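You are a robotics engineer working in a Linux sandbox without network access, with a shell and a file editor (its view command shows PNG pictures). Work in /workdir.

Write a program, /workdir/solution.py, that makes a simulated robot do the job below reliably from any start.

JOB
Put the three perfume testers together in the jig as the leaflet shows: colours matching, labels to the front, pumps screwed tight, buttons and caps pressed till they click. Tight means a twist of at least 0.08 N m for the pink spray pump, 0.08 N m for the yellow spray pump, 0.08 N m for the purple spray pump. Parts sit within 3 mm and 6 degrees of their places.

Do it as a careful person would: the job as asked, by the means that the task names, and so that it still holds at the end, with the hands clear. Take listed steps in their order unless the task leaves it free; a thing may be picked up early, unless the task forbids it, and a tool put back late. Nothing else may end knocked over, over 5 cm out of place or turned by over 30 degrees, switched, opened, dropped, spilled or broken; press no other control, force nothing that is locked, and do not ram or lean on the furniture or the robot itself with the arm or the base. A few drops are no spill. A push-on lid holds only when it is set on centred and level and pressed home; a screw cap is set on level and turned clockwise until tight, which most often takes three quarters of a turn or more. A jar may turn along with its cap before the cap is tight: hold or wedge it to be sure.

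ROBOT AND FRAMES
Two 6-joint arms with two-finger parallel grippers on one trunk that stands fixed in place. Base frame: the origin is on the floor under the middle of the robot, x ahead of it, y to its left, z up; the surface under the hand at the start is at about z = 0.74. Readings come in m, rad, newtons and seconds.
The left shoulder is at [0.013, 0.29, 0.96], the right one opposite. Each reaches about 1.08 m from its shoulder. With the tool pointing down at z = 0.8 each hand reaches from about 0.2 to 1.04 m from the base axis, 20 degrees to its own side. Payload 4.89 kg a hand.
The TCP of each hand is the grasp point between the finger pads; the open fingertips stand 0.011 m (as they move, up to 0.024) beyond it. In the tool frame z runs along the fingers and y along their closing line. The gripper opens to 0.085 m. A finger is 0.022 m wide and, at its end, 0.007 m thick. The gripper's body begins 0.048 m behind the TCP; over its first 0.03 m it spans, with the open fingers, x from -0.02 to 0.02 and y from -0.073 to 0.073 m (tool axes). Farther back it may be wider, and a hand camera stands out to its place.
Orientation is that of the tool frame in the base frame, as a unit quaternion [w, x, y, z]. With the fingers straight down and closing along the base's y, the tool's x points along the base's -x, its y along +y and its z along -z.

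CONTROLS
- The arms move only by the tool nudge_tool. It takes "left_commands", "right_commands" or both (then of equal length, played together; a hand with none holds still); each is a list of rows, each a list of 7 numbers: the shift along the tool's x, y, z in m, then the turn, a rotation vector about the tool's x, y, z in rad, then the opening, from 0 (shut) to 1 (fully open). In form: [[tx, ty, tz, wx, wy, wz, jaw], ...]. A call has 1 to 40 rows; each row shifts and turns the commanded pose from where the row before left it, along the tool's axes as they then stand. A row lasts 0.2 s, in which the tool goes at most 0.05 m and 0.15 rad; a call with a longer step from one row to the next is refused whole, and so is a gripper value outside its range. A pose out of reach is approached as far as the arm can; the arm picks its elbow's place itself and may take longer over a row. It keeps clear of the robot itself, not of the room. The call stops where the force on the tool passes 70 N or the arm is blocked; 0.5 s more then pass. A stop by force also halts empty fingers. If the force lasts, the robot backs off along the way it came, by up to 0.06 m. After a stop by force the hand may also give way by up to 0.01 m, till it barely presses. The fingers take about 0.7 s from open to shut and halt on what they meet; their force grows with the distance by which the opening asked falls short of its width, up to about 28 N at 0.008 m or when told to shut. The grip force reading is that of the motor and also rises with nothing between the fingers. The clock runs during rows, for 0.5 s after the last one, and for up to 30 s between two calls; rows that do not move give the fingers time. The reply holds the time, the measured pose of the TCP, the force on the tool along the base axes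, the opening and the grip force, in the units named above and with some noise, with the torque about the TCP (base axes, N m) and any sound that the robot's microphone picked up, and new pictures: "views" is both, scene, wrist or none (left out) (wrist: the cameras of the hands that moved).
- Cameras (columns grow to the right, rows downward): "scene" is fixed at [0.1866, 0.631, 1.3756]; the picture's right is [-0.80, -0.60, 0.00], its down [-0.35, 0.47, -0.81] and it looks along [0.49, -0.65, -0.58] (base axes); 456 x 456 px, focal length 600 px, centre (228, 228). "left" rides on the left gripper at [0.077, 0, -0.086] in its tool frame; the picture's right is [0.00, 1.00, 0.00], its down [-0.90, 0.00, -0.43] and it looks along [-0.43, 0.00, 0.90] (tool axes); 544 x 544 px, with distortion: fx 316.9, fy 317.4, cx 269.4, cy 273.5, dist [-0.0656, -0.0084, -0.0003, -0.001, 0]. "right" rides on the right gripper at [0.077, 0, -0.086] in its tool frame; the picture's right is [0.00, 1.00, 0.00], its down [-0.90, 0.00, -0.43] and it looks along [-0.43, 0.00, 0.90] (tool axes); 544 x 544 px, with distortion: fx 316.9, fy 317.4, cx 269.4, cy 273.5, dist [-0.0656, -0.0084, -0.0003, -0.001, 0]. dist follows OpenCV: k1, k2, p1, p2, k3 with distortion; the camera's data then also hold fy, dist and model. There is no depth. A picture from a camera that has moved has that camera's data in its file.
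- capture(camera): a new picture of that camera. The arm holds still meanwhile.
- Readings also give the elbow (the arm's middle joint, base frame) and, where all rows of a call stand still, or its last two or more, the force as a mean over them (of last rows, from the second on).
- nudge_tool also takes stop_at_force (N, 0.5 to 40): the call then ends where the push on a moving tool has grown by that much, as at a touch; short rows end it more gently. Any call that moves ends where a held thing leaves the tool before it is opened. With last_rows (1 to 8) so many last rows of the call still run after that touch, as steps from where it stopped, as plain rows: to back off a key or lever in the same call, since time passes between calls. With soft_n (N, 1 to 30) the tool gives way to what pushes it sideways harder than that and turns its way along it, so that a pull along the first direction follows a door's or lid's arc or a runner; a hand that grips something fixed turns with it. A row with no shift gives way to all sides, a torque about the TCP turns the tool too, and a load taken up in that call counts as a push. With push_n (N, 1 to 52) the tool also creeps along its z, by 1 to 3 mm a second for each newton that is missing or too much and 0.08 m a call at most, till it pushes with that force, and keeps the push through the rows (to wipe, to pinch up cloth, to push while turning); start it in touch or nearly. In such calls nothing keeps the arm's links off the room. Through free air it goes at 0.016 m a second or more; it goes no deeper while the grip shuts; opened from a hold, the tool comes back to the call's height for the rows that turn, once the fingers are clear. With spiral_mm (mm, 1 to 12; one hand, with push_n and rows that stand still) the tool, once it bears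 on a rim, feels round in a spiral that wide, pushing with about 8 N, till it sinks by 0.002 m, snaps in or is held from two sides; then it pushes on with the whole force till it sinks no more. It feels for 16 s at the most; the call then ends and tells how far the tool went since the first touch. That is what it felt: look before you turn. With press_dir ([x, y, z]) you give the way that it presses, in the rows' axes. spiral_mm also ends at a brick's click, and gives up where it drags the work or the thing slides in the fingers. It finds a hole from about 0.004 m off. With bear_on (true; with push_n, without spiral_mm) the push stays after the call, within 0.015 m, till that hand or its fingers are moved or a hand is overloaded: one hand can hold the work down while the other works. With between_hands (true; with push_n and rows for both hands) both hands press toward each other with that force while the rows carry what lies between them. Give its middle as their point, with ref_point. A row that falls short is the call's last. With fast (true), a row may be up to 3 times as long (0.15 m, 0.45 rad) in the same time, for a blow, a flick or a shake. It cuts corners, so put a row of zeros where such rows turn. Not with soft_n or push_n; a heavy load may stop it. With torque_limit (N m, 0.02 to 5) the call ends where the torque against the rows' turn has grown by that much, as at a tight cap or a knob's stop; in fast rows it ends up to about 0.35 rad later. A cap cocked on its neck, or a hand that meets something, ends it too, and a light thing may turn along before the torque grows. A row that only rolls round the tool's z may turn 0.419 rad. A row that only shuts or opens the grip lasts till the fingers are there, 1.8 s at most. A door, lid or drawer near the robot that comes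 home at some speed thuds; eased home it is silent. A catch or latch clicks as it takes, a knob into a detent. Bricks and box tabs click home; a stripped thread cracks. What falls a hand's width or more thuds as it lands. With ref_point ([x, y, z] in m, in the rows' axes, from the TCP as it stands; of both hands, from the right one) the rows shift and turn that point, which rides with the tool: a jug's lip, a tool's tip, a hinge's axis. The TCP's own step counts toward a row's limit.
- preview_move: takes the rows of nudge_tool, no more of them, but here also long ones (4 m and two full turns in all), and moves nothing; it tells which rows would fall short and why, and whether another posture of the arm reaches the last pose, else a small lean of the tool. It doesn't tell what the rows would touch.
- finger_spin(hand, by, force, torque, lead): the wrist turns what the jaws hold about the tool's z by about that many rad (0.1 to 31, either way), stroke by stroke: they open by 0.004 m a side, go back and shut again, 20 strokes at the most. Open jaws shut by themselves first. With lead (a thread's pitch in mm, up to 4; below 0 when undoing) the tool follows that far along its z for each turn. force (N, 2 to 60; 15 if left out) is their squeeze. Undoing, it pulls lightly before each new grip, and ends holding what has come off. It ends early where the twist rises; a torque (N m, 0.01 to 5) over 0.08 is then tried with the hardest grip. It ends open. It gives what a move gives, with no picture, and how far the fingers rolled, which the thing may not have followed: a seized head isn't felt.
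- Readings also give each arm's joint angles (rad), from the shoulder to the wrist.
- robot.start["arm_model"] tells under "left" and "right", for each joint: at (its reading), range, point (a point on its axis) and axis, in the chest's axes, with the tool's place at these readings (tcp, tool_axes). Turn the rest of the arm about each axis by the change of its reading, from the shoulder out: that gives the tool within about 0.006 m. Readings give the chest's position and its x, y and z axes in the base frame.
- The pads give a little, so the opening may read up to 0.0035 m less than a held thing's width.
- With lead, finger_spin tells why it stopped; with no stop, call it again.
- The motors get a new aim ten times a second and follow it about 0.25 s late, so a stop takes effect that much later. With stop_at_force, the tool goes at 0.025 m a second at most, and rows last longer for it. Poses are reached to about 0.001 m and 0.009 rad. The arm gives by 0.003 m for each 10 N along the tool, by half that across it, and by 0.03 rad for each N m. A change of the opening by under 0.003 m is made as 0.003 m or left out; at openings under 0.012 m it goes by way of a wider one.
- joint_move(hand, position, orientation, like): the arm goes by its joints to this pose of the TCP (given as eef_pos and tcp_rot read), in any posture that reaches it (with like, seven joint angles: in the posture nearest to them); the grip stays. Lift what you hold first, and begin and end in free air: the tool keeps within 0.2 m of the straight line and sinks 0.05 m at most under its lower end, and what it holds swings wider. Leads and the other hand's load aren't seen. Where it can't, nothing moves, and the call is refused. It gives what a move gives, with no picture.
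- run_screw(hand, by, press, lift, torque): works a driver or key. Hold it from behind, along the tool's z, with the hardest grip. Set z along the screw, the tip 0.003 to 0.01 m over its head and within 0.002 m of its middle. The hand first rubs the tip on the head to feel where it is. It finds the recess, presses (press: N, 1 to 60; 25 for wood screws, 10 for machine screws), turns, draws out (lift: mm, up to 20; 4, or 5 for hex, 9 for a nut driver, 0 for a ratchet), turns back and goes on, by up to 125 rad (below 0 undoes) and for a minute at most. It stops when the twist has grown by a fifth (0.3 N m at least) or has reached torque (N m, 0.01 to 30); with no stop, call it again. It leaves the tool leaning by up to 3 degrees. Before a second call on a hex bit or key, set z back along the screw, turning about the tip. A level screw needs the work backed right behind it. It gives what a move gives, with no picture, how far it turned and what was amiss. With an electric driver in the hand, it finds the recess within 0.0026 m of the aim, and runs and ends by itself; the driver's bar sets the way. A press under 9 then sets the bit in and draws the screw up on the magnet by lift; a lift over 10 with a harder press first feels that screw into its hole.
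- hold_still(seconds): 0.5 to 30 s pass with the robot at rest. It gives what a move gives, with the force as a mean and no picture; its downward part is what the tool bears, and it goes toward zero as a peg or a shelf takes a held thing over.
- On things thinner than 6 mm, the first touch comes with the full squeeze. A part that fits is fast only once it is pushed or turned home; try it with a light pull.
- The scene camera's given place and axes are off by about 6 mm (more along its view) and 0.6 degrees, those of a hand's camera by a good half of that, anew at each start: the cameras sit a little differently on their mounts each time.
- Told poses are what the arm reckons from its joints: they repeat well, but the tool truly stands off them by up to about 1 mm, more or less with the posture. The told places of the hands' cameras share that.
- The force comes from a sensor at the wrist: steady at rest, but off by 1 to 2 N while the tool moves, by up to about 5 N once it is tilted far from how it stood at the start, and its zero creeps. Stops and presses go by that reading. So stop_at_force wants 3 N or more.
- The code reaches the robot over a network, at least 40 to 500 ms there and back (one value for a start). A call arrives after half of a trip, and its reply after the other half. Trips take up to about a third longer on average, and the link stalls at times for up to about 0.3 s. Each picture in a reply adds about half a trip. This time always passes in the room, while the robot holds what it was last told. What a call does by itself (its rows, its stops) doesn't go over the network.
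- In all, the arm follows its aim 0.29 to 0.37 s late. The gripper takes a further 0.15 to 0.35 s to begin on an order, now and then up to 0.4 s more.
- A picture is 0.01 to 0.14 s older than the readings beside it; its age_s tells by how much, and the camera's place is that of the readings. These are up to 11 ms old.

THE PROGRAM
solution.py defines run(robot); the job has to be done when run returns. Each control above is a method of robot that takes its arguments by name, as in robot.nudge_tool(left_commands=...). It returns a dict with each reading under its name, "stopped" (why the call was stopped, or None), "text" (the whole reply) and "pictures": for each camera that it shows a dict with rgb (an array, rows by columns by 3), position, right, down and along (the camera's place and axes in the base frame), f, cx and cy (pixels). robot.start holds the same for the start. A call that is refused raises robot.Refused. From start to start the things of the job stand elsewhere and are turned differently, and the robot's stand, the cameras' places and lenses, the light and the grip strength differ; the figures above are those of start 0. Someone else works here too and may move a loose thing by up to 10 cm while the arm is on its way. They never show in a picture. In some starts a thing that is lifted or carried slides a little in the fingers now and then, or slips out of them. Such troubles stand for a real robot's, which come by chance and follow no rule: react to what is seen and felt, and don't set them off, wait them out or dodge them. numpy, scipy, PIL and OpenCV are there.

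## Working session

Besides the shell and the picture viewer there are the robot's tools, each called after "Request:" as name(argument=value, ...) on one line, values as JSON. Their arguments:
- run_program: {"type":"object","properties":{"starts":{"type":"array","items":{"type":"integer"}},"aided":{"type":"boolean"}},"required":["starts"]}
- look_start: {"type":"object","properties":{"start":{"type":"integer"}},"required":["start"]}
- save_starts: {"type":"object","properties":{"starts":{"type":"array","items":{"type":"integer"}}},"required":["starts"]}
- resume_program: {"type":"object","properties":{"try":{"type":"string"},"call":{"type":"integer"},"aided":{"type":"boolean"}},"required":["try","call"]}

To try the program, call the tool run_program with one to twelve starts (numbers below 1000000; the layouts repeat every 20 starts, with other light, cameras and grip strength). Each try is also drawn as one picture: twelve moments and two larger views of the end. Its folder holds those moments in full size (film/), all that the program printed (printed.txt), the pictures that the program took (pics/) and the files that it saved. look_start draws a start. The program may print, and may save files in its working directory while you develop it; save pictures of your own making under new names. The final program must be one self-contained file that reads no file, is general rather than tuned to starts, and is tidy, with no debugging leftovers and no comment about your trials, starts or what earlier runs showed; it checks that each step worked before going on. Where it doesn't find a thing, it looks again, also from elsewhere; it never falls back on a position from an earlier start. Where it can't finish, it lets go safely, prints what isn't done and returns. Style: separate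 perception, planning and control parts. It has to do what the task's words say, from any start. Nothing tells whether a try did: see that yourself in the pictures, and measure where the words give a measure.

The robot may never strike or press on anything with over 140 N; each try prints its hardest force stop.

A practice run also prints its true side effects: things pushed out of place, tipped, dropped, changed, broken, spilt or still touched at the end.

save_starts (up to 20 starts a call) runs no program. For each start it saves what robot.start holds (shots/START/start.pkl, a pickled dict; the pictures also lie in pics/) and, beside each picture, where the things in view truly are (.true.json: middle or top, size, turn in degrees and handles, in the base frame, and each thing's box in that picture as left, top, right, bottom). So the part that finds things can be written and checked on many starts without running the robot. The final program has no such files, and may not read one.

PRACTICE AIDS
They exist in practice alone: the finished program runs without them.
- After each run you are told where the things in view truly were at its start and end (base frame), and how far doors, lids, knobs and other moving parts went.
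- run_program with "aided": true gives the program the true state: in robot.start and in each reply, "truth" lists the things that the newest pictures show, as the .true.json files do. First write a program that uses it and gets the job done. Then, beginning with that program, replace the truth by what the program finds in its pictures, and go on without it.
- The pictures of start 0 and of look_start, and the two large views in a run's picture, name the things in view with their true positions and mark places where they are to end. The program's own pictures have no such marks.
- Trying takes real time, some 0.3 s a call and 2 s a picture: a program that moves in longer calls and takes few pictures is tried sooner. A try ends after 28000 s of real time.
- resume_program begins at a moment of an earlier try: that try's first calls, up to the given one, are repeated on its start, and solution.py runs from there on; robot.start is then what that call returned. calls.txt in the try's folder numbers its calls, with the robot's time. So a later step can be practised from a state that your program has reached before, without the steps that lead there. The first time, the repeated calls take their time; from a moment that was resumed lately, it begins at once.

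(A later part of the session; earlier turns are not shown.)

Request:
run_program(starts=[1,2,3,4,5,6,7,8,9,10,11,12], aided=true)

```text
start 1: the program ran to its end; ended at 119 s after 64 calls; force stops 0; side effects: none; picture: runs/011_start1/film.png
truly, at the start (base frame, m): rose tester bottle middle [0.772, 0.191, 0.777], turned -173.0 degrees; mimosa tester bottle middle [0.688, 0.429, 0.777], turned 136.0 degrees; violet tester bottle middle [0.747, 0.359, 0.777], turned -13.0 degrees; pink spray pump middle [0.786, -0.311, 0.79], turned -80.0 degrees; spray button middle [0.576, -0.152, 0.747], turned -160.0 degrees; pink tester cap middle [0.637, 0.232, 0.76], turned -87.0 degrees; yellow spray pump middle [0.797, -0.368, 0.79], turned -80.0 degrees; spray button middle [0.59, -0.328, 0.747], turned -99.0 degrees; yellow tester cap middle [0.7, 0.271, 0.756], turned -111.0 degrees; purple spray pump middle [0.776, -0.254, 0.79], turned -80.0 degrees; spray button middle [0.663, -0.288, 0.747], turned -156.0 degrees; purple tester cap middle [0.812, 0.012, 0.756], turned 2.0 degrees; pump block middle [0.786, -0.311, 0.771], turned -80.0 degrees
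truly, at the end (base frame, m): rose tester bottle middle [0.787, 0.218, 0.777], turned -168.0 degrees; mimosa tester bottle middle [0.688, 0.429, 0.777], turned 136.0 degrees; violet tester bottle middle [0.747, 0.359, 0.777], turned -13.0 degrees; pink spray pump middle [0.786, -0.311, 0.79], turned -80.0 degrees; spray button middle [0.576, -0.152, 0.747], turned -160.0 degrees; pink tester cap middle [0.637, 0.232, 0.76], turned -87.0 degrees; yellow spray pump middle [0.797, -0.368, 0.79], turned -80.0 degrees; spray button middle [0.59, -0.328, 0.747], turned -99.0 degrees; yellow tester cap middle [0.7, 0.271, 0.756], turned -111.0 degrees; purple spray pump middle [0.776, -0.254, 0.79], turned -80.0 degrees; spray button middle [0.663, -0.288, 0.747], turned -156.0 degrees; purple tester cap middle [0.812, 0.012, 0.756], turned 2.0 degrees; leaflet middle [0.988, -0.035, 0.873], turned -94.0 degrees
bottle of the pink tester: the left arm was held up
Stopping: it slipped from the fingers
Not done: bottle of the pink tester, bottle of the yellow tester, bottle of the purple tester, pump of the pink tester, pump of the yellow tester, pump of the purple tester, button of the pink tester, button of the yellow tester, button of the purple tester, cap of the pink tester, cap of the yellow tester, cap of the purple tester

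start 2: the program ran to its end; ended at 563 s after 275 calls; force stops 0; side effects: none; picture: runs/011_start2/film.png
truly, at the start (base frame, m): rose tester bottle middle [0.921, 0.251, 0.777], turned -60.0 degrees; mimosa tester bottle middle [0.755, 0.185, 0.777], turned 18.0 degrees; violet tester bottle middle [0.731, 0.015, 0.777], turned 111.0 degrees; pink spray pump middle [0.795, -0.275, 0.79], turned -85.0 degrees; spray button middle [0.611, -0.161, 0.747], turned 176.0 degrees; pink tester cap middle [0.563, 0.288, 0.76], turned -78.0 degrees; yellow spray pump middle [0.8, -0.332, 0.79], turned -85.0 degrees; spray button middle [0.731, -0.158, 0.747], turned 20.0 degrees; yellow tester cap middle [0.719, 0.367, 0.76], turned -73.0 degrees; purple spray pump middle [0.79, -0.217, 0.79], turned -85.0 degrees; spray button middle [0.724, -0.284, 0.747], turned -77.0 degrees; purple tester cap middle [0.671, 0.164, 0.76], turned -82.0 degrees; pump block middle [0.795, -0.275, 0.771], turned -85.0 degrees
truly, at the end (base frame, m): rose tester bottle middle [0.65, 0.07, 0.785], turned -90.0 degrees; mimosa tester bottle middle [0.65, 0.0, 0.785], turned -89.0 degrees; violet tester bottle middle [0.65, -0.07, 0.785], turned -89.0 degrees; pink spray pump middle [0.65, 0.07, 0.797], turned -53.0 degrees; spray button middle [0.65, -0.07, 0.836], turned 178.0 degrees; pink tester cap middle [0.562, 0.297, 0.76], turned -78.0 degrees; yellow spray pump middle [0.65, 0.0, 0.797], turned -50.0 degrees; spray button middle [0.65, 0.07, 0.836], turned 62.0 degrees; yellow tester cap middle [0.719, 0.367, 0.76], turned -73.0 degrees; purple spray pump middle [0.65, -0.07, 0.797], turned -65.0 degrees; spray button middle [0.65, 0.0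, 0.836], turned -45.0 degrees; purple tester cap middle [0.671, 0.164, 0.76], turned -82.0 degrees
cap of the pink tester: the left arm was held up
Stopping: it slipped from the fingers
Not done: cap of the pink tester, cap of the yellow tester, cap of the purple tester

start 3: the program ran to its end; ended at 819 s after 353 calls; force stops 0; side effects: none; picture: runs/011_start3/film.png
truly, at the start (base frame, m): rose tester bottle middle [0.74, 0.356, 0.777], turned 66.0 degrees; mimosa tester bottle middle [0.728, 0.019, 0.777], turned -133.0 degrees; violet tester bottle middle [0.523, 0.274, 0.777], turned 37.0 degrees; pink spray pump middle [0.678, -0.162, 0.79], turned -101.0 degrees; spray button middle [0.645, -0.027, 0.747], turned -75.0 degrees; pink tester cap middle [0.554, 0.365, 0.756], turned 170.0 degrees; yellow spray pump middle [0.668, -0.219, 0.79], turned -101.0 degrees; spray button middle [0.531, -0.07, 0.747], turned -113.0 degrees; yellow tester cap middle [0.545, 0.453, 0.756], turned -66.0 degrees; purple spray pump middle [0.689, -0.105, 0.79], turned -101.0 degrees; spray button middle [0.499, -0.189, 0.747], turned -91.0 degrees; purple tester cap middle [0.728, 0.256, 0.756], turned 174.0 degrees; pump block middle [0.678, -0.162, 0.771], turned -101.0 degrees; leaflet middle [0.907, 0.053, 0.873], turned -99.0 degrees
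truly, at the end (base frame, m): rose tester bottle middle [0.6, 0.17, 0.785], turned -90.0 degrees; mimosa tester bottle middle [0.6, 0.1, 0.785], turned -90.0 degrees; violet tester bottle middle [0.6, 0.03, 0.785], turned -90.0 degrees; pink spray pump middle [0.6, 0.17, 0.797], turned -69.0 degrees; pink tester cap middle [0.6, 0.17, 0.83], turned 165.0 degrees; yellow tester cap middle [0.6, 0.1, 0.83], turned 179.0 degrees; purple tester cap middle [0.6, 0.03, 0.83], turned -169.0 degrees
All three testers are together.

start 4: the program ran to its end; ended at 192 s after 107 calls; force stops 0; side effects: none; picture: runs/011_start4/film.png
truly, at the start (base frame, m): rose tester bottle middle [0.664, 0.174, 0.777], turned 41.0 degrees; mimosa tester bottle middle [0.914, -0.034, 0.777], turned -24.0 degrees; violet tester bottle middle [0.654, -0.054, 0.777], turned 67.0 degrees; pink spray pump middle [0.871, -0.274, 0.79], turned -85.0 degrees; spray button middle [0.645, -0.133, 0.747], turned -94.0 degrees; pink tester cap middle [0.779, 0.253, 0.76], turned -90.0 degrees; yellow spray pump middle [0.876, -0.331, 0.79], turned -85.0 degrees; spray button middle [0.73, -0.22, 0.747], turned -118.0 degrees; yellow tester cap middle [0.63, 0.313, 0.76], turned -111.0 degrees; purple spray pump middle [0.866, -0.216, 0.79], turned -85.0 degrees; spray button middle [0.746, -0.325, 0.747], turned -102.0 degrees; purple tester cap middle [0.854, 0.226, 0.76], turned -120.0 degrees; pump block middle [0.871, -0.274, 0.771], turned -85.0 degrees; leaflet middle [1.077, 0.096, 0.873], turned -87.0 degrees
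truly, at the end (base frame, m): rose tester bottle middle [0.749, 0.071, 0.785], turned -90.0 degrees; mimosa tester bottle middle [0.75, 0.001, 0.785], turned -90.0 degrees; violet tester bottle middle [0.66, -0.047, 0.777], turned 85.0 degrees; pink spray pump middle [0.871, -0.274, 0.79], turned -85.0 degrees; spray button middle [0.645, -0.133, 0.747], turned -94.0 degrees; yellow spray pump middle [0.876, -0.331, 0.79], turned -85.0 degrees; spray button middle [0.73, -0.22, 0.747], turned -118.0 degrees; yellow tester cap middle [0.63, 0.313, 0.76], turned -111.0 degrees; purple spray pump middle [0.866, -0.216, 0.79], turned -85.0 degrees; spray button middle [0.746, -0.325, 0.747], turned -102.0 degrees; pump block middle [0.871, -0.274, 0.771], turned -85.0 degrees
bottle of the purple tester: the right arm was held up
Stopping: it slipped from the fingers
Not done: bottle of the purple tester, pump of the pink tester, pump of the yellow tester, pump of the purple tester, button of the pink tester, button of the yellow tester, button of the purple tester, cap of the pink tester, cap of the yellow tester, cap of the purple tester

start 5: the program ran to its end; ended at 667 s after 332 calls; force stops 0; side effects: none; picture: runs/011_start5/film.png
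truly, at the start (base frame, m): rose tester bottle middle [0.825, 0.074, 0.777], turned -7.0 degrees; mimosa tester bottle middle [0.939, 0.351, 0.777], turned 25.0 degrees; violet tester bottle middle [0.579, 0.204, 0.777], turned 1.0 degrees; pink spray pump middle [0.798, -0.1, 0.79], turned -84.0 degrees; spray button middle [0.636, -0.027, 0.747], turned -93.0 degrees; pink tester cap middle [0.765, 0.239, 0.76], turned -58.0 degrees; yellow spray pump middle [0.804, -0.158, 0.79], turned -84.0 degrees; spray button middle [0.67, -0.198, 0.747], turned -103.0 degrees; yellow tester cap middle [0.584, 0.282, 0.756], turned -141.0 degrees; purple spray pump middle [0.793, -0.042, 0.79], turned -84.0 degrees; spray button middle [0.592, -0.192, 0.747], turned -104.0 degrees; purple tester cap middle [0.685, 0.272, 0.756], turned -160.0 degrees; pump block middle [0.798, -0.1, 0.771], turned -84.0 degrees
truly, at the end (base frame, m): rose tester bottle middle [0.7, 0.12, 0.785], turned -90.0 degrees; mimosa tester bottle middle [0.7, 0.05, 0.785], turned -90.0 degrees; violet tester bottle middle [0.7, -0.02, 0.785], turned -90.0 degrees; pink tester cap middle [0.7, 0.12, 0.83], turned -76.0 degrees; yellow tester cap middle [0.7, 0.05, 0.83], turned -179.0 degrees; purple tester cap middle [0.7, -0.02, 0.83], turned -179.0 degrees
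bottle of the yellow tester: its label was not seen
All three testers are together.

start 6: the program ran to its end; ended at 814 s after 321 calls; force stops 0; side effects: none; picture: runs/011_start6/film.png
truly, at the start (base frame, m): rose tester bottle middle [0.852, 0.204, 0.777], turned -162.0 degrees; mimosa tester bottle middle [0.727, 0.154, 0.777], turned -104.0 degrees; violet tester bottle middle [0.727, -0.104, 0.777], turned -35.0 degrees; pink spray pump middle [0.673, -0.334, 0.79], turned -108.0 degrees; spray button middle [0.541, -0.223, 0.747], turned -125.0 degrees; pink tester cap middle [0.478, 0.082, 0.76], turned -105.0 degrees; yellow spray pump middle [0.656, -0.389, 0.79], turned -108.0 degrees; spray button middle [0.507, -0.374, 0.747], turned -89.0 degrees; yellow tester cap middle [0.496, 0.326, 0.756], turned 93.0 degrees; purple spray pump middle [0.691, -0.279, 0.79], turned -108.0 degrees; spray button middle [0.567, -0.345, 0.747], turned -15.0 degrees; purple tester cap middle [0.605, 0.062, 0.756], turned -16.0 degrees; pump block middle [0.673, -0.334, 0.771], turned -108.0 degrees
truly, at the end (base frame, m): rose tester bottle middle [0.6, -0.03, 0.785], turned -90.0 degrees; mimosa tester bottle middle [0.6, -0.1, 0.785], turned -90.0 degrees; violet tester bottle middle [0.6, -0.17, 0.785], turned -90.0 degrees; pink tester cap middle [0.6, -0.03, 0.83], turned -105.0 degrees; yellow tester cap middle [0.6, -0.1, 0.83], turned -180.0 degrees; purple tester cap middle [0.6, -0.17, 0.829], turned -164.0 degrees; pump block middle [0.673, -0.334, 0.771], turned -108.0 degrees
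All three testers are together.

start 7: the program ran to its end; ended at 724 s after 324 calls; force stops 0; side effects: none; picture: runs/011_start7/film.png
truly, at the start (base frame, m): rose tester bottle middle [0.489, 0.232, 0.777], turned 101.0 degrees; mimosa tester bottle middle [0.723, 0.166, 0.777], turned 83.0 degrees; violet tester bottle middle [0.735, -0.051, 0.777], turned 11.0 degrees; pink spray pump middle [0.679, -0.194, 0.79], turned -90.0 degrees; spray button middle [0.466, -0.065, 0.747], turned -129.0 degrees; pink tester cap middle [0.591, 0.344, 0.756], turned 43.0 degrees; yellow spray pump middle [0.679, -0.252, 0.79], turned -90.0 degrees; spray button middle [0.578, -0.149, 0.747], turned 51.0 degrees; yellow tester cap middle [0.595, 0.467, 0.756], turned 140.0 degrees; purple spray pump middle [0.679, -0.136, 0.79], turned -90.0 degrees; spray button middle [0.616, -0.254, 0.747], turned -95.0 degrees; purple tester cap middle [0.625, 0.215, 0.76], turned -115.0 degrees; pump block middle [0.679, -0.194, 0.771], turned -90.0 degrees; leaflet middle [0.913, 0.08, 0.873], turned -96.0 degrees
truly, at the end (base frame, m): rose tester bottle middle [0.6, 0.121, 0.785], turned -90.0 degrees; mimosa tester bottle middle [0.6, 0.05, 0.785], turned -90.0 degrees; violet tester bottle middle [0.6, -0.02, 0.785], turned -89.0 degrees; pink tester cap middle [0.6, 0.121, 0.83], turned 165.0 degrees; yellow tester cap middle [0.6, 0.05, 0.83], turned 179.0 degrees; purple tester cap middle [0.6, -0.02, 0.83], turned -163.0 degrees
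bottle of the yellow tester: it is no longer where it was
All three testers are together.

start 8: the program ran to its end; ended at 727 s after 333 calls; force stops 0; side effects: none; picture: runs/011_start8/film.png
truly, at the start (base frame, m): rose tester bottle middle [0.673, 0.348, 0.777], turned 29.0 degrees; mimosa tester bottle middle [0.741, 0.254, 0.777], turned -147.0 degrees; violet tester bottle middle [0.766, 0.166, 0.777], turned 162.0 degrees; pink spray pump middle [0.723, -0.134, 0.79], turned -74.0 degrees; spray button middle [0.604, -0.116, 0.747], turned -71.0 degrees; pink tester cap middle [0.524, 0.295, 0.76], turned -60.0 degrees; yellow spray pump middle [0.739, -0.189, 0.79], turned -74.0 degrees; spray button middle [0.539, -0.202, 0.747], turned -124.0 degrees; yellow tester cap middle [0.656, 0.451, 0.756], turned 14.0 degrees; purple spray pump middle [0.707, -0.078, 0.79], turned -74.0 degrees; spray button middle [0.464, -0.235, 0.747], turned -108.0 degrees; purple tester cap middle [0.468, 0.151, 0.76], turned -77.0 degrees; pump block middle [0.723, -0.134, 0.771], turned -74.0 degrees; leaflet middle [0.918, 0.165, 0.873], turned -91.0 degrees
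truly, at the end (base frame, m): rose tester bottle middle [0.6, 0.12, 0.785], turned -90.0 degrees; mimosa tester bottle middle [0.6, 0.05, 0.785], turned -89.0 degrees; violet tester bottle middle [0.6, -0.02, 0.785], turned -90.0 degrees; pink tester cap middle [0.6, 0.12, 0.83], turned -73.0 degrees; yellow tester cap middle [0.6, 0.05, 0.83], turned 168.0 degrees; purple tester cap middle [0.6, -0.02, 0.83], turned -94.0 degrees
All three testers are together.

start 9: the program ran to its end; ended at 851 s after 388 calls; force stops 0; side effects: none; picture: runs/011_start9/film.png
truly, at the start (base frame, m): rose tester bottle middle [0.853, 0.276, 0.777], turned 85.0 degrees; mimosa tester bottle middle [0.715, 0.172, 0.777], turned -106.0 degrees; violet tester bottle middle [0.555, -0.135, 0.777], turned -42.0 degrees; pink spray pump middle [0.76, -0.318, 0.79], turned -98.0 degrees; spray button middle [0.604, -0.314, 0.747], turned -89.0 degrees; pink tester cap middle [0.703, 0.102, 0.756], turned 64.0 degrees; yellow spray pump middle [0.752, -0.375, 0.79], turned -98.0 degrees; spray button middle [0.523, -0.286, 0.747], turned -117.0 degrees; yellow tester cap middle [0.527, 0.216, 0.756], turned 18.0 degrees; purple spray pump middle [0.768, -0.26, 0.79], turned -98.0 degrees; spray button middle [0.61, -0.378, 0.747], turned -79.0 degrees; purple tester cap middle [0.517, 0.007, 0.76], turned -96.0 degrees; pump block middle [0.76, -0.318, 0.771], turned -98.0 degrees
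truly, at the end (base frame, m): rose tester bottle middle [0.65, -0.029, 0.785], turned -90.0 degrees; mimosa tester bottle middle [0.65, -0.1, 0.785], turned -90.0 degrees; violet tester bottle middle [0.65, -0.17, 0.785], turned -89.0 degrees; pink tester cap middle [0.65, -0.029, 0.83], turned -155.0 degrees; yellow tester cap middle [0.65, -0.1, 0.83], turned -179.0 degrees; purple tester cap middle [0.65, -0.17, 0.83], turned -95.0 degrees; pump block middle [0.76, -0.318, 0.771], turned -98.0 degrees
bottle of the pink tester: it would not go in
All three testers are together.

start 10: the program ran to its end; ended at 787 s after 378 calls; force stops 0; side effects: none; picture: runs/011_start10/film.png
truly, at the start (base frame, m): rose tester bottle middle [0.84, 0.311, 0.777], turned 98.0 degrees; mimosa tester bottle middle [0.586, 0.199, 0.777], turned 121.0 degrees; violet tester bottle middle [0.979, 0.309, 0.777], turned -80.0 degrees; pink spray pump middle [0.858, -0.295, 0.79], turned -99.0 degrees; spray button middle [0.7, -0.196, 0.747], turned -87.0 degrees; pink tester cap middle [0.781, 0.243, 0.756], turned -54.0 degrees; yellow spray pump middle [0.85, -0.352, 0.79], turned -99.0 degrees; spray button middle [0.786, -0.279, 0.747], turned -78.0 degrees; yellow tester cap middle [0.883, 0.245, 0.756], turned -99.0 degrees; purple spray pump middle [0.867, -0.238, 0.79], turned -99.0 degrees; spray button middle [0.693, -0.307, 0.747], turned 142.0 degrees; purple tester cap middle [0.674, 0.073, 0.756], turned -147.0 degrees; pump block middle [0.858, -0.295, 0.771], turned -99.0 degrees
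truly, at the end (base frame, m): rose tester bottle middle [0.75, 0.02, 0.785], turned -90.0 degrees; mimosa tester bottle middle [0.75, -0.049, 0.785], turned -90.0 degrees; violet tester bottle middle [0.75, -0.119, 0.785], turned -90.0 degrees; pink tester cap middle [0.75, 0.02, 0.83], turned 169.0 degrees; yellow tester cap middle [0.75, -0.049, 0.83], turned -180.0 degrees; purple tester cap middle [0.75, -0.119, 0.83], turned -179.0 degrees
bottle of the pink tester: it would not go in
All three testers are together.

start 11: the program ran to its end; ended at 919 s after 406 calls; force stops 0; side effects: none; picture: runs/011_start11/film.png
truly, at the start (base frame, m): rose tester bottle middle [0.883, 0.373, 0.777], turned 33.0 degrees; mimosa tester bottle middle [0.592, -0.018, 0.777], turned 170.0 degrees; violet tester bottle middle [0.536, 0.252, 0.777], turned 57.0 degrees; pink spray pump middle [0.851, -0.246, 0.79], turned -94.0 degrees; spray button middle [0.598, -0.104, 0.747], turned -77.0 degrees; pink tester cap middle [0.805, 0.218, 0.756], turned 103.0 degrees; yellow spray pump middle [0.847, -0.304, 0.79], turned -94.0 degrees; spray button middle [0.786, -0.258, 0.747], turned -98.0 degrees; yellow tester cap middle [0.571, 0.364, 0.756], turned -7.0 degrees; purple spray pump middle [0.854, -0.188, 0.79], turned -94.0 degrees; spray button middle [0.664, -0.251, 0.747], turned -65.0 degrees; purple tester cap middle [0.655, 0.206, 0.756], turned 11.0 degrees; pump block middle [0.851, -0.246, 0.771], turned -94.0 degrees
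truly, at the end (base frame, m): rose tester bottle middle [0.7, 0.07, 0.785], turned -90.0 degrees; mimosa tester bottle middle [0.7, 0.0, 0.785], turned -90.0 degrees; violet tester bottle middle [0.7, -0.07, 0.785], turned -89.0 degrees; pink tester cap middle [0.7, 0.07, 0.83], turned 165.0 degrees; yellow tester cap middle [0.7, 0.0, 0.83], turned 179.0 degrees; purple tester cap middle [0.7, -0.07, 0.83], turned 179.0 degrees
bottle of the purple tester: it would not go in
bottle of the purple tester: it would not go in
All three testers are together.

start 12: the program ran to its end; ended at 852 s after 373 calls; force stops 0; side effects: none; picture: runs/011_start12/film.png
truly, at the start (base frame, m): rose tester bottle middle [0.675, 0.472, 0.777], turned 159.0 degrees; mimosa tester bottle middle [0.709, 0.13, 0.777], turned -166.0 degrees; violet tester bottle middle [0.676, 0.226, 0.777], turned 96.0 degrees; pink spray pump middle [0.7, -0.23, 0.79], turned -110.0 degrees; spray button middle [0.479, -0.105, 0.747], turned -87.0 degrees; pink tester cap middle [0.555, 0.299, 0.756], turned -3.0 degrees; yellow spray pump middle [0.68, -0.285, 0.79], turned -110.0 degrees; spray button middle [0.537, -0.152, 0.747], turned -78.0 degrees; yellow tester cap middle [0.642, 0.355, 0.756], turned 87.0 degrees; purple spray pump middle [0.719, -0.175, 0.79], turned -110.0 degrees; spray button middle [0.57, -0.309, 0.747], turned -97.0 degrees; purple tester cap middle [0.526, 0.138, 0.756], turned 98.0 degrees; pump block middle [0.7, -0.23, 0.771], turned -110.0 degrees; leaflet middle [0.926, -0.117, 0.873], turned -83.0 degrees
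truly, at the end (base frame, m): rose tester bottle middle [0.6, 0.07, 0.785], turned -90.0 degrees; mimosa tester bottle middle [0.6, 0.0, 0.785], turned -90.0 degrees; violet tester bottle middle [0.6, -0.07, 0.785], turned -90.0 degrees; pink tester cap middle [0.6, 0.07, 0.83], turned -150.0 degrees; yellow tester cap middle [0.6, 0.0, 0.83], turned 180.0 degrees; purple tester cap middle [0.6, -0.07, 0.83], turned -168.0 degrees; pump block middle [0.7, -0.23, 0.771], turned -110.0 degrees
bottle of the pink tester: it is no longer where it was
All three testers are together.
```

```bash
cd /workdir && for s in 1 2 4; do echo == $s; tail -14 runs/011_start$s/out.txt | cut -c1-330; done; for s in 9 10 11; do echo == $s; grep -B14 -A3 'would not' runs/011_start$s/out.txt | cut -c1-200 | head -32; done
```

```text
== 1
[47 91s]    button of the purple tester [ 0.59  -0.328  0.74 ] err [0.2 0.4 0. ] tilt 0/0
[47 91s]    cap of the pink tester [0.637 0.233 0.74 ] err [0.4 0.5 0.5] tilt 0/0
[47 91s]    cap of the yellow tester [0.694 0.253 0.756] err [0.8 1.1 0.5] tilt 90/90 dyaw -180
[47 91s]    cap of the purple tester [0.833 0.013 0.756] err [0.8 0.4 0.5] tilt 90/90 dyaw 179
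[47 91s] grasp pink bottle left [ 0.773   0.1927  0.792  -1.4439  0.    ] 0.06 None
[49 98s] hover pink bottle err [1.  0.8 0. ] tilt 0/0 dyaw -1
[51 99s] hover pink bottle err [1.2 1.1 0. ] tilt 0/0 dyaw -0
[55 104s] last pink bottle err [1.2 0.4 0. ] tilt 0/0 dyaw 0
[57 107s] shut pink bottle [[-0.   0.1 51.8] -0.1 err [0.3 1.3 0. ] tilt 0/0 dyaw 0]
[58 109s]    ! nudge_tool stopped in row 5 (left hand): the held thing left the tool; the commanded pose is now the measured one
[58 109s] >> bottle of the pink tester: the left arm was held up
[64 119s] >> Stopping: it slipped from the fingers
[64 119s] >> Not done: bottle of the pink tester, bottle of the yellow tester, bottle of the purple tester, pump of the pink tester, pump of the yellow tester, pump of the purple tester, button of the pink tester, button of the yellow tester, button of the purple tester, cap of the pink tester, cap of the yellow tester, cap of t
[64 119s] cpu 5
== 2
[248 529s] held purple button [[ 0.1  0.  26.2] -0.3 err [-0.1  0.4 -0.4] tilt 0/0] [[-0.5  0.2 26.3] -0.2 err [ 0.4  0.6 -0.5] tilt 0/0]
[248 529s] sight purple button [-0.0001  0.0007 -0.02  ]
[253 534s] touch purple button -0.0 snap
[256 538s] done purple button err [0.3 0.8 0. ] tilt 0/0
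[256 538s] grasp pink cap left [ 0.5649  0.2872  0.7769 -0.0586  0.    ] 0.053 None
[259 545s] hover pink cap err [ 2.4 -0.3  0.5] tilt 0/0
[261 546s] hover pink cap err [ 2.6 -0.5  0.5] tilt 0/0
[266 552s] last pink cap err [ 2.7 -0.4  0.5] tilt 0/0
[268 554s] shut pink cap [[-0.1  0.  36.6] 0.1 err [ 2.6  0.2 -0.4] tilt 0/0]
[269 556s]    ! nudge_tool stopped in row 5 (left hand): the held thing left the tool; the commanded pose is now the measured one
[269 556s] >> cap of the pink tester: the left arm was held up
[275 563s] >> Stopping: it slipped from the fingers
[275 563s] >> Not done: cap of the pink tester, cap of the yellow tester, cap of the purple tester
[275 563s] cpu 7
== 4
[82 151s] held yellow bottle [[19.8 -0.  48.9] -25.3 err [ 0.8  0.1 -0. ] tilt 0/0 dyaw 0] None
[84 154s] held yellow bottle [[19.8 -0.  48.9] -25.3 err [ 0.4 -0.4  0.4] tilt 0/0 dyaw 0] [[19.9 -0.3 47.1] -23.8 err [0.1 1.4 2. ] tilt 1/0 dyaw 0]
[86 158s] touch yellow bottle 0.0001 None
[89 162s] done yellow bottle err [-0.1 -0.8  0. ] tilt 0/0 dyaw 0
[89 162s] grasp purple bottle right [ 0.6542 -0.0539  0.792   1.1568  0.    ] 0.06 None
[92 171s] hover purple bottle err [-0.3  0.6  0. ] tilt 0/0 dyaw 1
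[94 173s] hover purple bottle err [-0.3  0.5  0. ] tilt 0/0 dyaw 1
[98 178s] last purple bottle err [0.  0.5 0. ] tilt 0/0 dyaw 0
[100 181s] shut purple bottle [[-0.3  0.3 52.1] 0.1 err [-0.5  0.6  0. ] tilt 0/0 dyaw 1]
[101 183s]    ! nudge_tool stopped in row 5 (right hand): the held thing left the tool; the commanded pose is now the measured one
[101 183s] >> bottle of the purple tester: the right arm was held up
[107 192s] >> Stopping: it slipped from the fingers
[107 192s] >> Not done: bottle of the purple tester, pump of the pink tester, pump of the yellow tester, pump of the purple tester, button of the pink tester, button of the yellow tester, button of the purple tester, cap of the pink tester, cap of the yellow tester, cap of the purple tester
[107 192s] cpu 6
== 9
[47 97s]    cap of the yellow tester [0.51  0.209 0.756] err [ 2.2 -1.2  0.5] tilt 90/90 dyaw -0
[47 97s]    cap of the purple tester [0.517 0.006 0.74 ] err [ 0.2 -1.3  0.5] tilt 0/0
[49 106s] grasp pink bottle left [ 0.855   0.2747  0.792  -1.7602  0.    ] 0.06 None
[51 109s] hover pink bottle err [ 1.  -1.5  0. ] tilt 0/0 dyaw -0
[53 110s] hover pink bottle err [ 1.  -1.6  0. ] tilt 0/0 dyaw 0
[57 116s] last pink bottle err [ 1.3 -1.9  0. ] tilt 0/0 dyaw 0
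[59 119s] shut pink bottle [[ 0.1 -0.1 52.2] -0.1 err [ 2.1 -1.8  0.3] tilt 0/0 dyaw 0]
[61 121s] held pink bottle [[ 0.1 -0.1 52.2] -0.1 err [ 1.4 -2.6 -0.3] tilt 0/0 dyaw -0] [[ 0.4 -0.1 52. ] 0.1 err [ 1.4 -2.2 -0.1] tilt 0/0 dyaw -0]
[63 128s] held pink bottle [[ 0.1 -0.1 52.2] -0.1 err [1.1 0.6 0.1] tilt 0/1 dyaw -0] [[ 0.5 -0.3 52.4] -0.1 err [ 1.4  0.2 -0.1] tilt 0/1 dyaw -0]
[65 132s] touch pink bottle 0.0143 None
[68 135s] held pink bottle [[ 0.1 -0.1 52.2] -0.1 err [ 1.5  0.8 -0.7] tilt 0/0 dyaw -0] [[ 0.5 -0.4 52.3] 0.0 err [ 1.8  0.3 -0.8] tilt 0/0 dyaw -0]
[70 138s] touch pink bottle 0.0158 None
[73 141s] held pink bottle [[ 0.1 -0.1 52.2] -0.1 err [ 1.2  0.6 -0.1] tilt 0/0 dyaw -0] [[ 0.5 -0.5 52.4] -0.1 err [ 1.6  0.2 -0.3] tilt 0/0 dyaw -0]
[75 145s] touch pink bottle 0.0144 None
[76 147s] >> bottle of the pink tester: it would not go in
[78 151s] held pink bottle [[ 0.1 -0.1 52.2] -0.1 err [ 2.8 -1.3 -0.1] tilt 0/0 dyaw -0] [[ 0.9 -0.5 51.6] 0.1 err [ 1.8 -1.3  0.5] tilt 0/0 dyaw -0]
[81 158s] grasp pink bottle right [ 0.76    0.0001  0.792  -0.529   0.    ] 0.06 None
[84 168s] hover pink bottle err [-0.5 -0.9 -0. ] tilt 0/0 dyaw 0
== 10
[47 90s]    cap of the yellow tester [0.88  0.225 0.756] err [-0.4  0.6  0.5] tilt 90/90 dyaw -178
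[47 90s]    cap of the purple tester [0.657 0.062 0.756] err [-0.   0.5  0.5] tilt 90/90 dyaw 180
[51 104s] grasp pink bottle left [0.8402 0.312  0.792  1.7174 0.    ] 0.06 None
[53 106s] hover pink bottle err [-0.6  1.2  0. ] tilt 0/0 dyaw 1
[55 107s] hover pink bottle err [-0.7  1.3  0. ] tilt 0/0 dyaw 1
[59 112s] last pink bottle err [-0.7  0.9  0. ] tilt 0/0 dyaw 0
[61 114s] shut pink bottle [[-0.2 -0.1 52.2] 0.2 err [-0.5  1.9  0.1] tilt 0/0 dyaw 1]
[63 116s] held pink bottle [[-0.2 -0.1 52.2] 0.2 err [-0.1  1.6 -0.6] tilt 0/0 dyaw 1] [[-0.5  0.4 52.6] 0.5 err [-0.7  1.6 -1. ] tilt 0/0 dyaw 1]
[65 123s] held pink bottle [[-0.2 -0.1 52.2] 0.2 err [-1.2 -0.9 -0.1] tilt 0/0 dyaw 0] [[-0.3  0.4 52.6] 0.4 err [-0.7 -0.9 -0.5] tilt 0/0 dyaw 0]
[67 126s] touch pink bottle 0.0131 None
[70 129s] held pink bottle [[-0.2 -0.1 52.2] 0.2 err [-1.  -0.7 -0.2] tilt 0/0 dyaw 1] [[-0.3  0.4 52.6] 0.5 err [-0.5 -0.6 -0.6] tilt 0/0 dyaw 1]
[76 135s] touch pink bottle 0.0134 None
[79 138s] held pink bottle [[-0.2 -0.1 52.2] 0.2 err [-0.9 -0.8  0.3] tilt 0/0 dyaw 0] [[-0.3  0.4 52.6] 0.4 err [-0.4 -0.8 -0.1] tilt 0/0 dyaw 0]
[81 141s] touch pink bottle 0.0139 None
[82 142s] >> bottle of the pink tester: it would not go in
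[84 145s] held pink bottle [[-0.2 -0.1 52.2] 0.2 err [ 0.  -0.2 -0.4] tilt 0/0 dyaw 1] [[ 0.7  0.5 49.9] 1.7 err [-1.3  1.2  1.9] tilt 1/0 dyaw 1]
[87 151s] grasp pink bottle right [ 0.64   -0.0599  0.792   1.05    0.    ] 0.06 None
[90 160s] hover pink bottle err [ 0.8  0.7 -0. ] tilt 0/0 dyaw 1
== 11
[91 189s] touch yellow bottle 0.0035 None
[94 192s] done yellow bottle err [-0.1  1.1  0. ] tilt 0/0 dyaw 0
[101 212s] grasp purple bottle left [0.5367 0.253  0.792  1.0082 0.    ] 0.06 None
[103 220s] hover purple bottle err [0.9 1.6 0. ] tilt 0/0 dyaw 2
[105 222s] hover purple bottle err [1.  1.4 0. ] tilt 0/0 dyaw 2
[109 227s] last purple bottle err [1.2 1.5 0. ] tilt 0/0 dyaw 1
[111 230s] shut purple bottle [[-0.1  0.  52.6] 0.0 err [ 1.3  1.3 -0.1] tilt 0/0 dyaw 2]
[113 232s] held purple bottle [[-0.1  0.  52.6] 0.0 err [1.4 1.  0.2] tilt 0/0 dyaw 2] [[-1.   0.3 53.3] -0.0 err [ 1.6  1.9 -0.5] tilt 0/0 dyaw 2]
[115 239s] held purple bottle [[-0.1  0.  52.6] 0.0 err [ 0.2  0.4 -0.4] tilt 0/0 dyaw 1] [[-0.7  0.3 53. ] -0.0 err [ 0.5 -0.1 -0.9] tilt 0/0 dyaw 1]
[117 242s] touch purple bottle 0.0137 None
[120 246s] held purple bottle [[-0.1  0.  52.6] 0.0 err [ 1.   0.1 -0. ] tilt 0/0 dyaw 2] [[-0.5  0.2 53. ] -0.0 err [ 1.3 -0.3 -0.4] tilt 0/0 dyaw 2]
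[122 249s] touch purple bottle 0.016 None
[125 252s] held purple bottle [[-0.1  0.  52.6] 0.0 err [0.7 0.3 0.7] tilt 0/0 dyaw 1] [[-0.3  0.3 53. ] -0.3 err [ 1.  -0.1  0.3] tilt 1/0 dyaw 1]
[127 256s] touch purple bottle 0.0126 None
[128 258s] >> bottle of the purple tester: it would not go in
[130 261s] held purple bottle [[-0.1  0.  52.6] 0.0 err [ 1.4  0.6 -0.2] tilt 0/0 dyaw 1] [[-0.4  0.3 52.2] 0.3 err [1.7 0.8 0.2] tilt 0/0 dyaw 1]
[133 268s] grasp purple bottle left [ 0.58   0.     0.792 -0.523  0.   ] 0.06 None
[135 269s] hover purple bottle err [1.2 0.6 0. ] tilt 0/0 dyaw 0
[137 271s] hover purple bottle err [1.2 0.5 0. ] tilt 0/0 dyaw -0
[141 277s] last purple bottle err [1.3 0.8 0. ] tilt 0/0 dyaw -1
[143 280s] shut purple bottle [[-0.4  0.  52.2] 0.0 err [ 1.1  0.5 -0. ] tilt 0/0 dyaw -0]
[145 282s] held purple bottle [[-0.4  0.  52.2] 0.0 err [1.9 0.2 0.1] tilt 0/0 dyaw -0] [[-0.7  0.3 51.4] 0.7 err [1.9 0.5 0.9] tilt 1/0 dyaw -0]
[147 286s] held purple bottle [[-0.4  0.  52.2] 0.0 err [ 1.1  0.3 -0.1] tilt 0/0 dyaw 0] [[-1.1  0.3 52.6] 0.3 err [ 1.3 -0.2 -0.4] tilt 0/0 dyaw 0]
[149 289s] touch purple bottle 0.019 None
[152 292s] held purple bottle [[-0.4  0.  52.2] 0.0 err [0.9 0.2 4.6] tilt 0/1 dyaw 0] [[-0.4  0.3 57.3] -0.8 err [ 1.2 -0.3 -0.5] tilt 1/1 dyaw 0]
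[154 296s] touch purple bottle 0.0174 None
[157 299s] held purple bottle [[-0.4  0.  52.2] 0.0 err [1.  0.6 4.5] tilt 0/1 dyaw 0] [[-0.5  0.3 57.3] -0.7 err [ 1.3  0.1 -0.6] tilt 1/1 dyaw 0]
[159 302s] touch purple bottle 0.0206 None
[160 304s] >> bottle of the purple tester: it would not go in
[162 307s] held purple bottle [[-0.4  0.  52.2] 0.0 err [1.3 0.3 4.4] tilt 0/1 dyaw -0] [[ 0.   0.3 55.8] -0.1 err [1.2 0.7 0.8] tilt 0/1 dyaw -0]
[165 314s] grasp purple bottle left [ 0.58   -0.      0.792  -0.5267  0.    ] 0.06 None
[167 316s] hover purple bottle err [ 1.3 -0.3  0. ] tilt 0/0 dyaw 0
```

```bash
cd /workdir && for s in 2 3 5 6 7 8 9 10 11 12; do echo == $s; grep -E 'touch (pink|yellow|purple) (button|cap)|push|  !' runs/011_start$s/out.txt | grep -v finger_spin | cut -c1-260; done
```

```text
== 2
[205 482s] touch pink button 0.0052 None
[206 485s]    ! nudge_tool ['the right tool went since the first touch: [-0.0005, 0.0011, -0.0051]', 'heard: snap']
[206 485s] push pink button 0.0002 snap
[231 512s] touch yellow button -0.0001 snap
[253 534s] touch purple button -0.0 snap
[269 556s]    ! nudge_tool stopped in row 5 (left hand): the held thing left the tool; the commanded pose is now the measured one
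== 3
[207 545s] touch pink button 0.0053 None
[208 548s]    ! nudge_tool ['the right tool went since the first touch: [-0.0006, 0.0004, -0.0052]', 'heard: snap']
[208 548s] push pink button 0.0001 snap
[227 577s] touch yellow button 0.0002 snap
[249 607s] touch purple button 0.0003 snap
[273 654s] touch pink cap 0.0201 None
[274 671s]    ! nudge_tool ['the left tool went since the first touch: [-0.0012, -0.0011, 0.0007]']
[274 671s] push pink cap 0.0208 None
[279 679s] touch pink cap 0.0184 None
[280 682s]    ! nudge_tool ['the left tool went since the first touch: [-0.0002, 0.0002, -0.0148]', 'heard: snap']
[280 682s] push pink cap 0.0023 snap
[303 723s] touch yellow cap 0.0167 None
[304 726s]    ! nudge_tool ['the left tool went since the first touch: [-0.0007, 0.0002, -0.0151]', 'heard: snap']
[304 726s] push yellow cap 0.0019 snap
[342 782s] touch purple cap 0.0175 None
[343 800s]    ! nudge_tool ['the left tool went since the first touch: [-0.0018, 0.0, 0.0001]']
[343 800s] push purple cap 0.0036 None
[348 809s] touch purple cap 0.0036 None
[349 810s] push purple cap 0.0026 snap
== 5
[210 483s] touch pink button 0.0042 snap
[229 503s] touch yellow button -0.0 snap
[253 528s] touch purple button 0.0001 snap
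[273 554s] touch pink cap 0.018 None
[274 572s]    ! nudge_tool ['the left tool went since the first touch: [0.0, 0.0018, 0.0008]']
[274 572s] push pink cap 0.0188 None
[279 578s] touch pink cap 0.0174 None
[280 584s]    ! nudge_tool ['the left tool went since the first touch: [0.0025, 0.0001, -0.0159]', 'heard: snap']
[280 584s] push pink cap 0.0002 snap
[303 620s] touch yellow cap 0.0025 None
[304 621s] push yellow cap 0.0012 snap
[327 658s] touch purple cap 0.0028 None
[328 660s] push purple cap 0.0015 snap
== 6
[192 543s] touch pink button 0.0041 snap
[216 581s] touch yellow button 0.0001 snap
[241 618s] touch purple button 0.0003 snap
[261 653s] touch pink cap 0.0178 None
[262 671s]    ! nudge_tool ['the left tool went since the first touch: [-0.0004, -0.0002, 0.0]']
[262 671s] push pink cap 0.0177 None
[267 680s] touch pink cap 0.0162 None
[268 683s]    ! nudge_tool ['the left tool went since the first touch: [0.0002, 0.0001, -0.0149]', 'heard: snap']
[268 683s] push pink cap 0.0001 snap
[291 734s] touch yellow cap 0.0028 None
[292 736s] push yellow cap 0.0018 snap
[316 792s] touch purple cap 0.0157 None
[317 805s]    ! nudge_tool ['the right tool went since the first touch: [-0.001, -0.0019, -0.0012]', 'heard: snap']
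[317 805s] push purple cap 0.0011 snap
== 7
[202 518s] touch pink button 0.0038 snap
[223 543s] touch yellow button 0.0002 snap
[242 567s] touch purple button 0.0002 snap
[269 617s] touch pink cap 0.0195 None
[270 635s]    ! nudge_tool ['the left tool went since the first touch: [0.0, -0.0001, 0.0]']
[270 635s] push pink cap 0.0193 None
[275 642s] touch pink cap 0.0194 None
[276 647s]    ! nudge_tool ['the left tool went since the first touch: [-0.0003, -0.0009, -0.017]', 'heard: snap']
[276 647s] push pink cap 0.0018 snap
[299 686s] touch yellow cap 0.0027 None
[300 688s] push yellow cap 0.0016 snap
[319 714s] touch purple cap 0.0014 None
[320 716s] push purple cap 0.0002 snap
== 8
[191 490s] touch pink button 0.0057 None
[192 496s]    ! nudge_tool ['the right tool went since the first touch: [0.0024, -0.0011, -0.006]', 'heard: snap']
[192 496s] push pink button -0.0002 snap
[217 528s] touch yellow button -0.0002 snap
[237 554s] touch purple button -0.0 snap
[258 585s] touch pink cap 0.0175 None
[259 603s]    ! nudge_tool ['the left tool went since the first touch: [0.0002, -0.0012, 0.0001]']
[259 603s] push pink cap 0.0178 None
[264 610s] touch pink cap 0.016 None
[265 617s]    ! nudge_tool ['the left tool went since the first touch: [-0.0002, 0.0023, -0.0159]', 'heard: snap']
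[265 617s] push pink cap 0.0001 snap
[306 687s] touch yellow cap 0.0026 None
[307 689s] push yellow cap 0.0014 snap
[328 717s] touch purple cap 0.0011 None
[329 719s] push purple cap -0.0 snap
== 9
[245 582s] touch pink button 0.0001 snap
[267 611s] touch yellow button 0.0001 snap
[286 636s] touch purple button 0.0001 snap
[328 715s] touch pink cap 0.0183 None
[329 732s]    ! nudge_tool ['the right tool went since the first touch: [0.0005, -0.0012, 0.0004]']
[329 732s] push pink cap 0.0189 None
[334 740s] touch pink cap 0.0183 None
[335 753s]    ! nudge_tool ['the right tool went since the first touch: [-0.0046, -0.0002, -0.018]', 'heard: snap']
[335 753s] push pink cap 0.0007 snap
[363 810s] touch yellow cap 0.0162 None
[364 813s]    ! nudge_tool ['the left tool went since the first touch: [-0.0006, -0.0002, -0.015]', 'heard: snap']
[364 813s] push yellow cap 0.0017 snap
[383 841s] touch purple cap 0.0013 None
[384 842s] push purple cap -0.0001 snap
== 10
[239 541s] touch pink button 0.0073 None
[240 544s]    ! nudge_tool ['the right tool went since the first touch: [0.001, 0.0009, -0.006]', 'heard: snap']
[240 544s] push pink button 0.0012 snap
[260 566s] touch yellow button -0.0001 snap
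[286 594s] touch purple button 0.0 snap
[312 635s] touch pink cap 0.0203 None
[313 645s]    ! nudge_tool ['the left tool went since the first touch: [0.0026, 0.0007, -0.0172]', 'heard: snap']
[313 645s] push pink cap 0.0029 snap
[336 681s] touch yellow cap 0.0196 None
[337 698s]    ! nudge_tool ['the left tool went since the first touch: [-0.0001, -0.0001, 0.0002]']
[337 698s] push yellow cap 0.0197 None
[343 705s] touch yellow cap 0.0175 None
[344 710s]    ! nudge_tool ['the left tool went since the first touch: [0.0012, 0.0005, -0.0158]', 'heard: snap']
[344 710s] push yellow cap 0.0018 snap
[367 747s] touch purple cap 0.0151 None
[368 765s]    ! nudge_tool ['the left tool went since the first touch: [0.0, -0.0005, -0.0001]']
[368 765s] push purple cap 0.002 None
[373 772s] touch purple cap 0.017 None
[374 778s]    ! nudge_tool ['the left tool went since the first touch: [0.0022, 0.0, -0.0165]', 'heard: snap']
[374 778s] push purple cap 0.0008 snap
== 11
[269 653s] touch pink button 0.0059 None
[270 670s]    ! nudge_tool ['the right tool went since the first touch: [-0.0001, 0.0001, 0.0003]']
[270 670s] push pink button 0.0061 None
[281 684s] touch pink button 0.0056 None
[282 689s]    ! nudge_tool ['the right tool went since the first touch: [-0.001, -0.0022, -0.0059]', 'heard: snap']
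[282 689s] push pink button -0.0002 snap
[302 718s] touch yellow button -0.0004 snap
[328 751s] touch purple button -0.0003 snap
[352 800s] touch pink cap 0.0174 None
[353 806s]    ! nudge_tool ['the left tool went since the first touch: [-0.0022, 0.0004, -0.016]', 'heard: snap']
[353 806s] push pink cap 0.0016 snap
[376 856s] touch yellow cap 0.0034 None
[377 857s] push yellow cap 0.0022 snap
[401 908s] touch purple cap 0.0029 None
[402 910s] push purple cap 0.0017 snap
== 12
[215 528s] touch pink button 0.0053 None
[216 532s]    ! nudge_tool ['the right tool went since the first touch: [0.0004, -0.0012, -0.0053]', 'heard: snap']
[216 532s] push pink button -0.0 snap
[237 557s] touch yellow button -0.0 snap
[256 581s] touch purple button -0.0002 snap
[283 634s] touch pink cap 0.0179 None
[284 651s]    ! nudge_tool ['the right tool went since the first touch: [-0.0003, -0.0002, 0.0001]']
[284 651s] push pink cap 0.0179 None
[289 659s] touch pink cap 0.0177 None
[290 676s]    ! nudge_tool ['the right tool went since the first touch: [0.0026, -0.0012, 0.0001]']
[290 676s] push pink cap 0.018 None
[295 683s] touch pink cap 0.0164 None
[296 690s]    ! nudge_tool ['the right tool went since the first touch: [-0.0017, 0.0017, -0.0159]', 'heard: snap']
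[296 690s] push pink cap 0.0002 snap
[320 737s] touch yellow cap 0.02 None
[321 748s]    ! nudge_tool ['the left tool went since the first touch: [-0.004, -0.0003, -0.0214]', 'heard: snap']
[321 748s] push yellow cap 0.0002 snap
[361 814s] touch purple cap 0.0152 None
[362 832s]    ! nudge_tool ['the left tool went since the first touch: [0.0, 0.0, 0.0]']
[362 832s] push purple cap 0.0017 None
[368 841s] touch purple cap 0.0019 None
[369 843s] push purple cap 0.0008 snap
```

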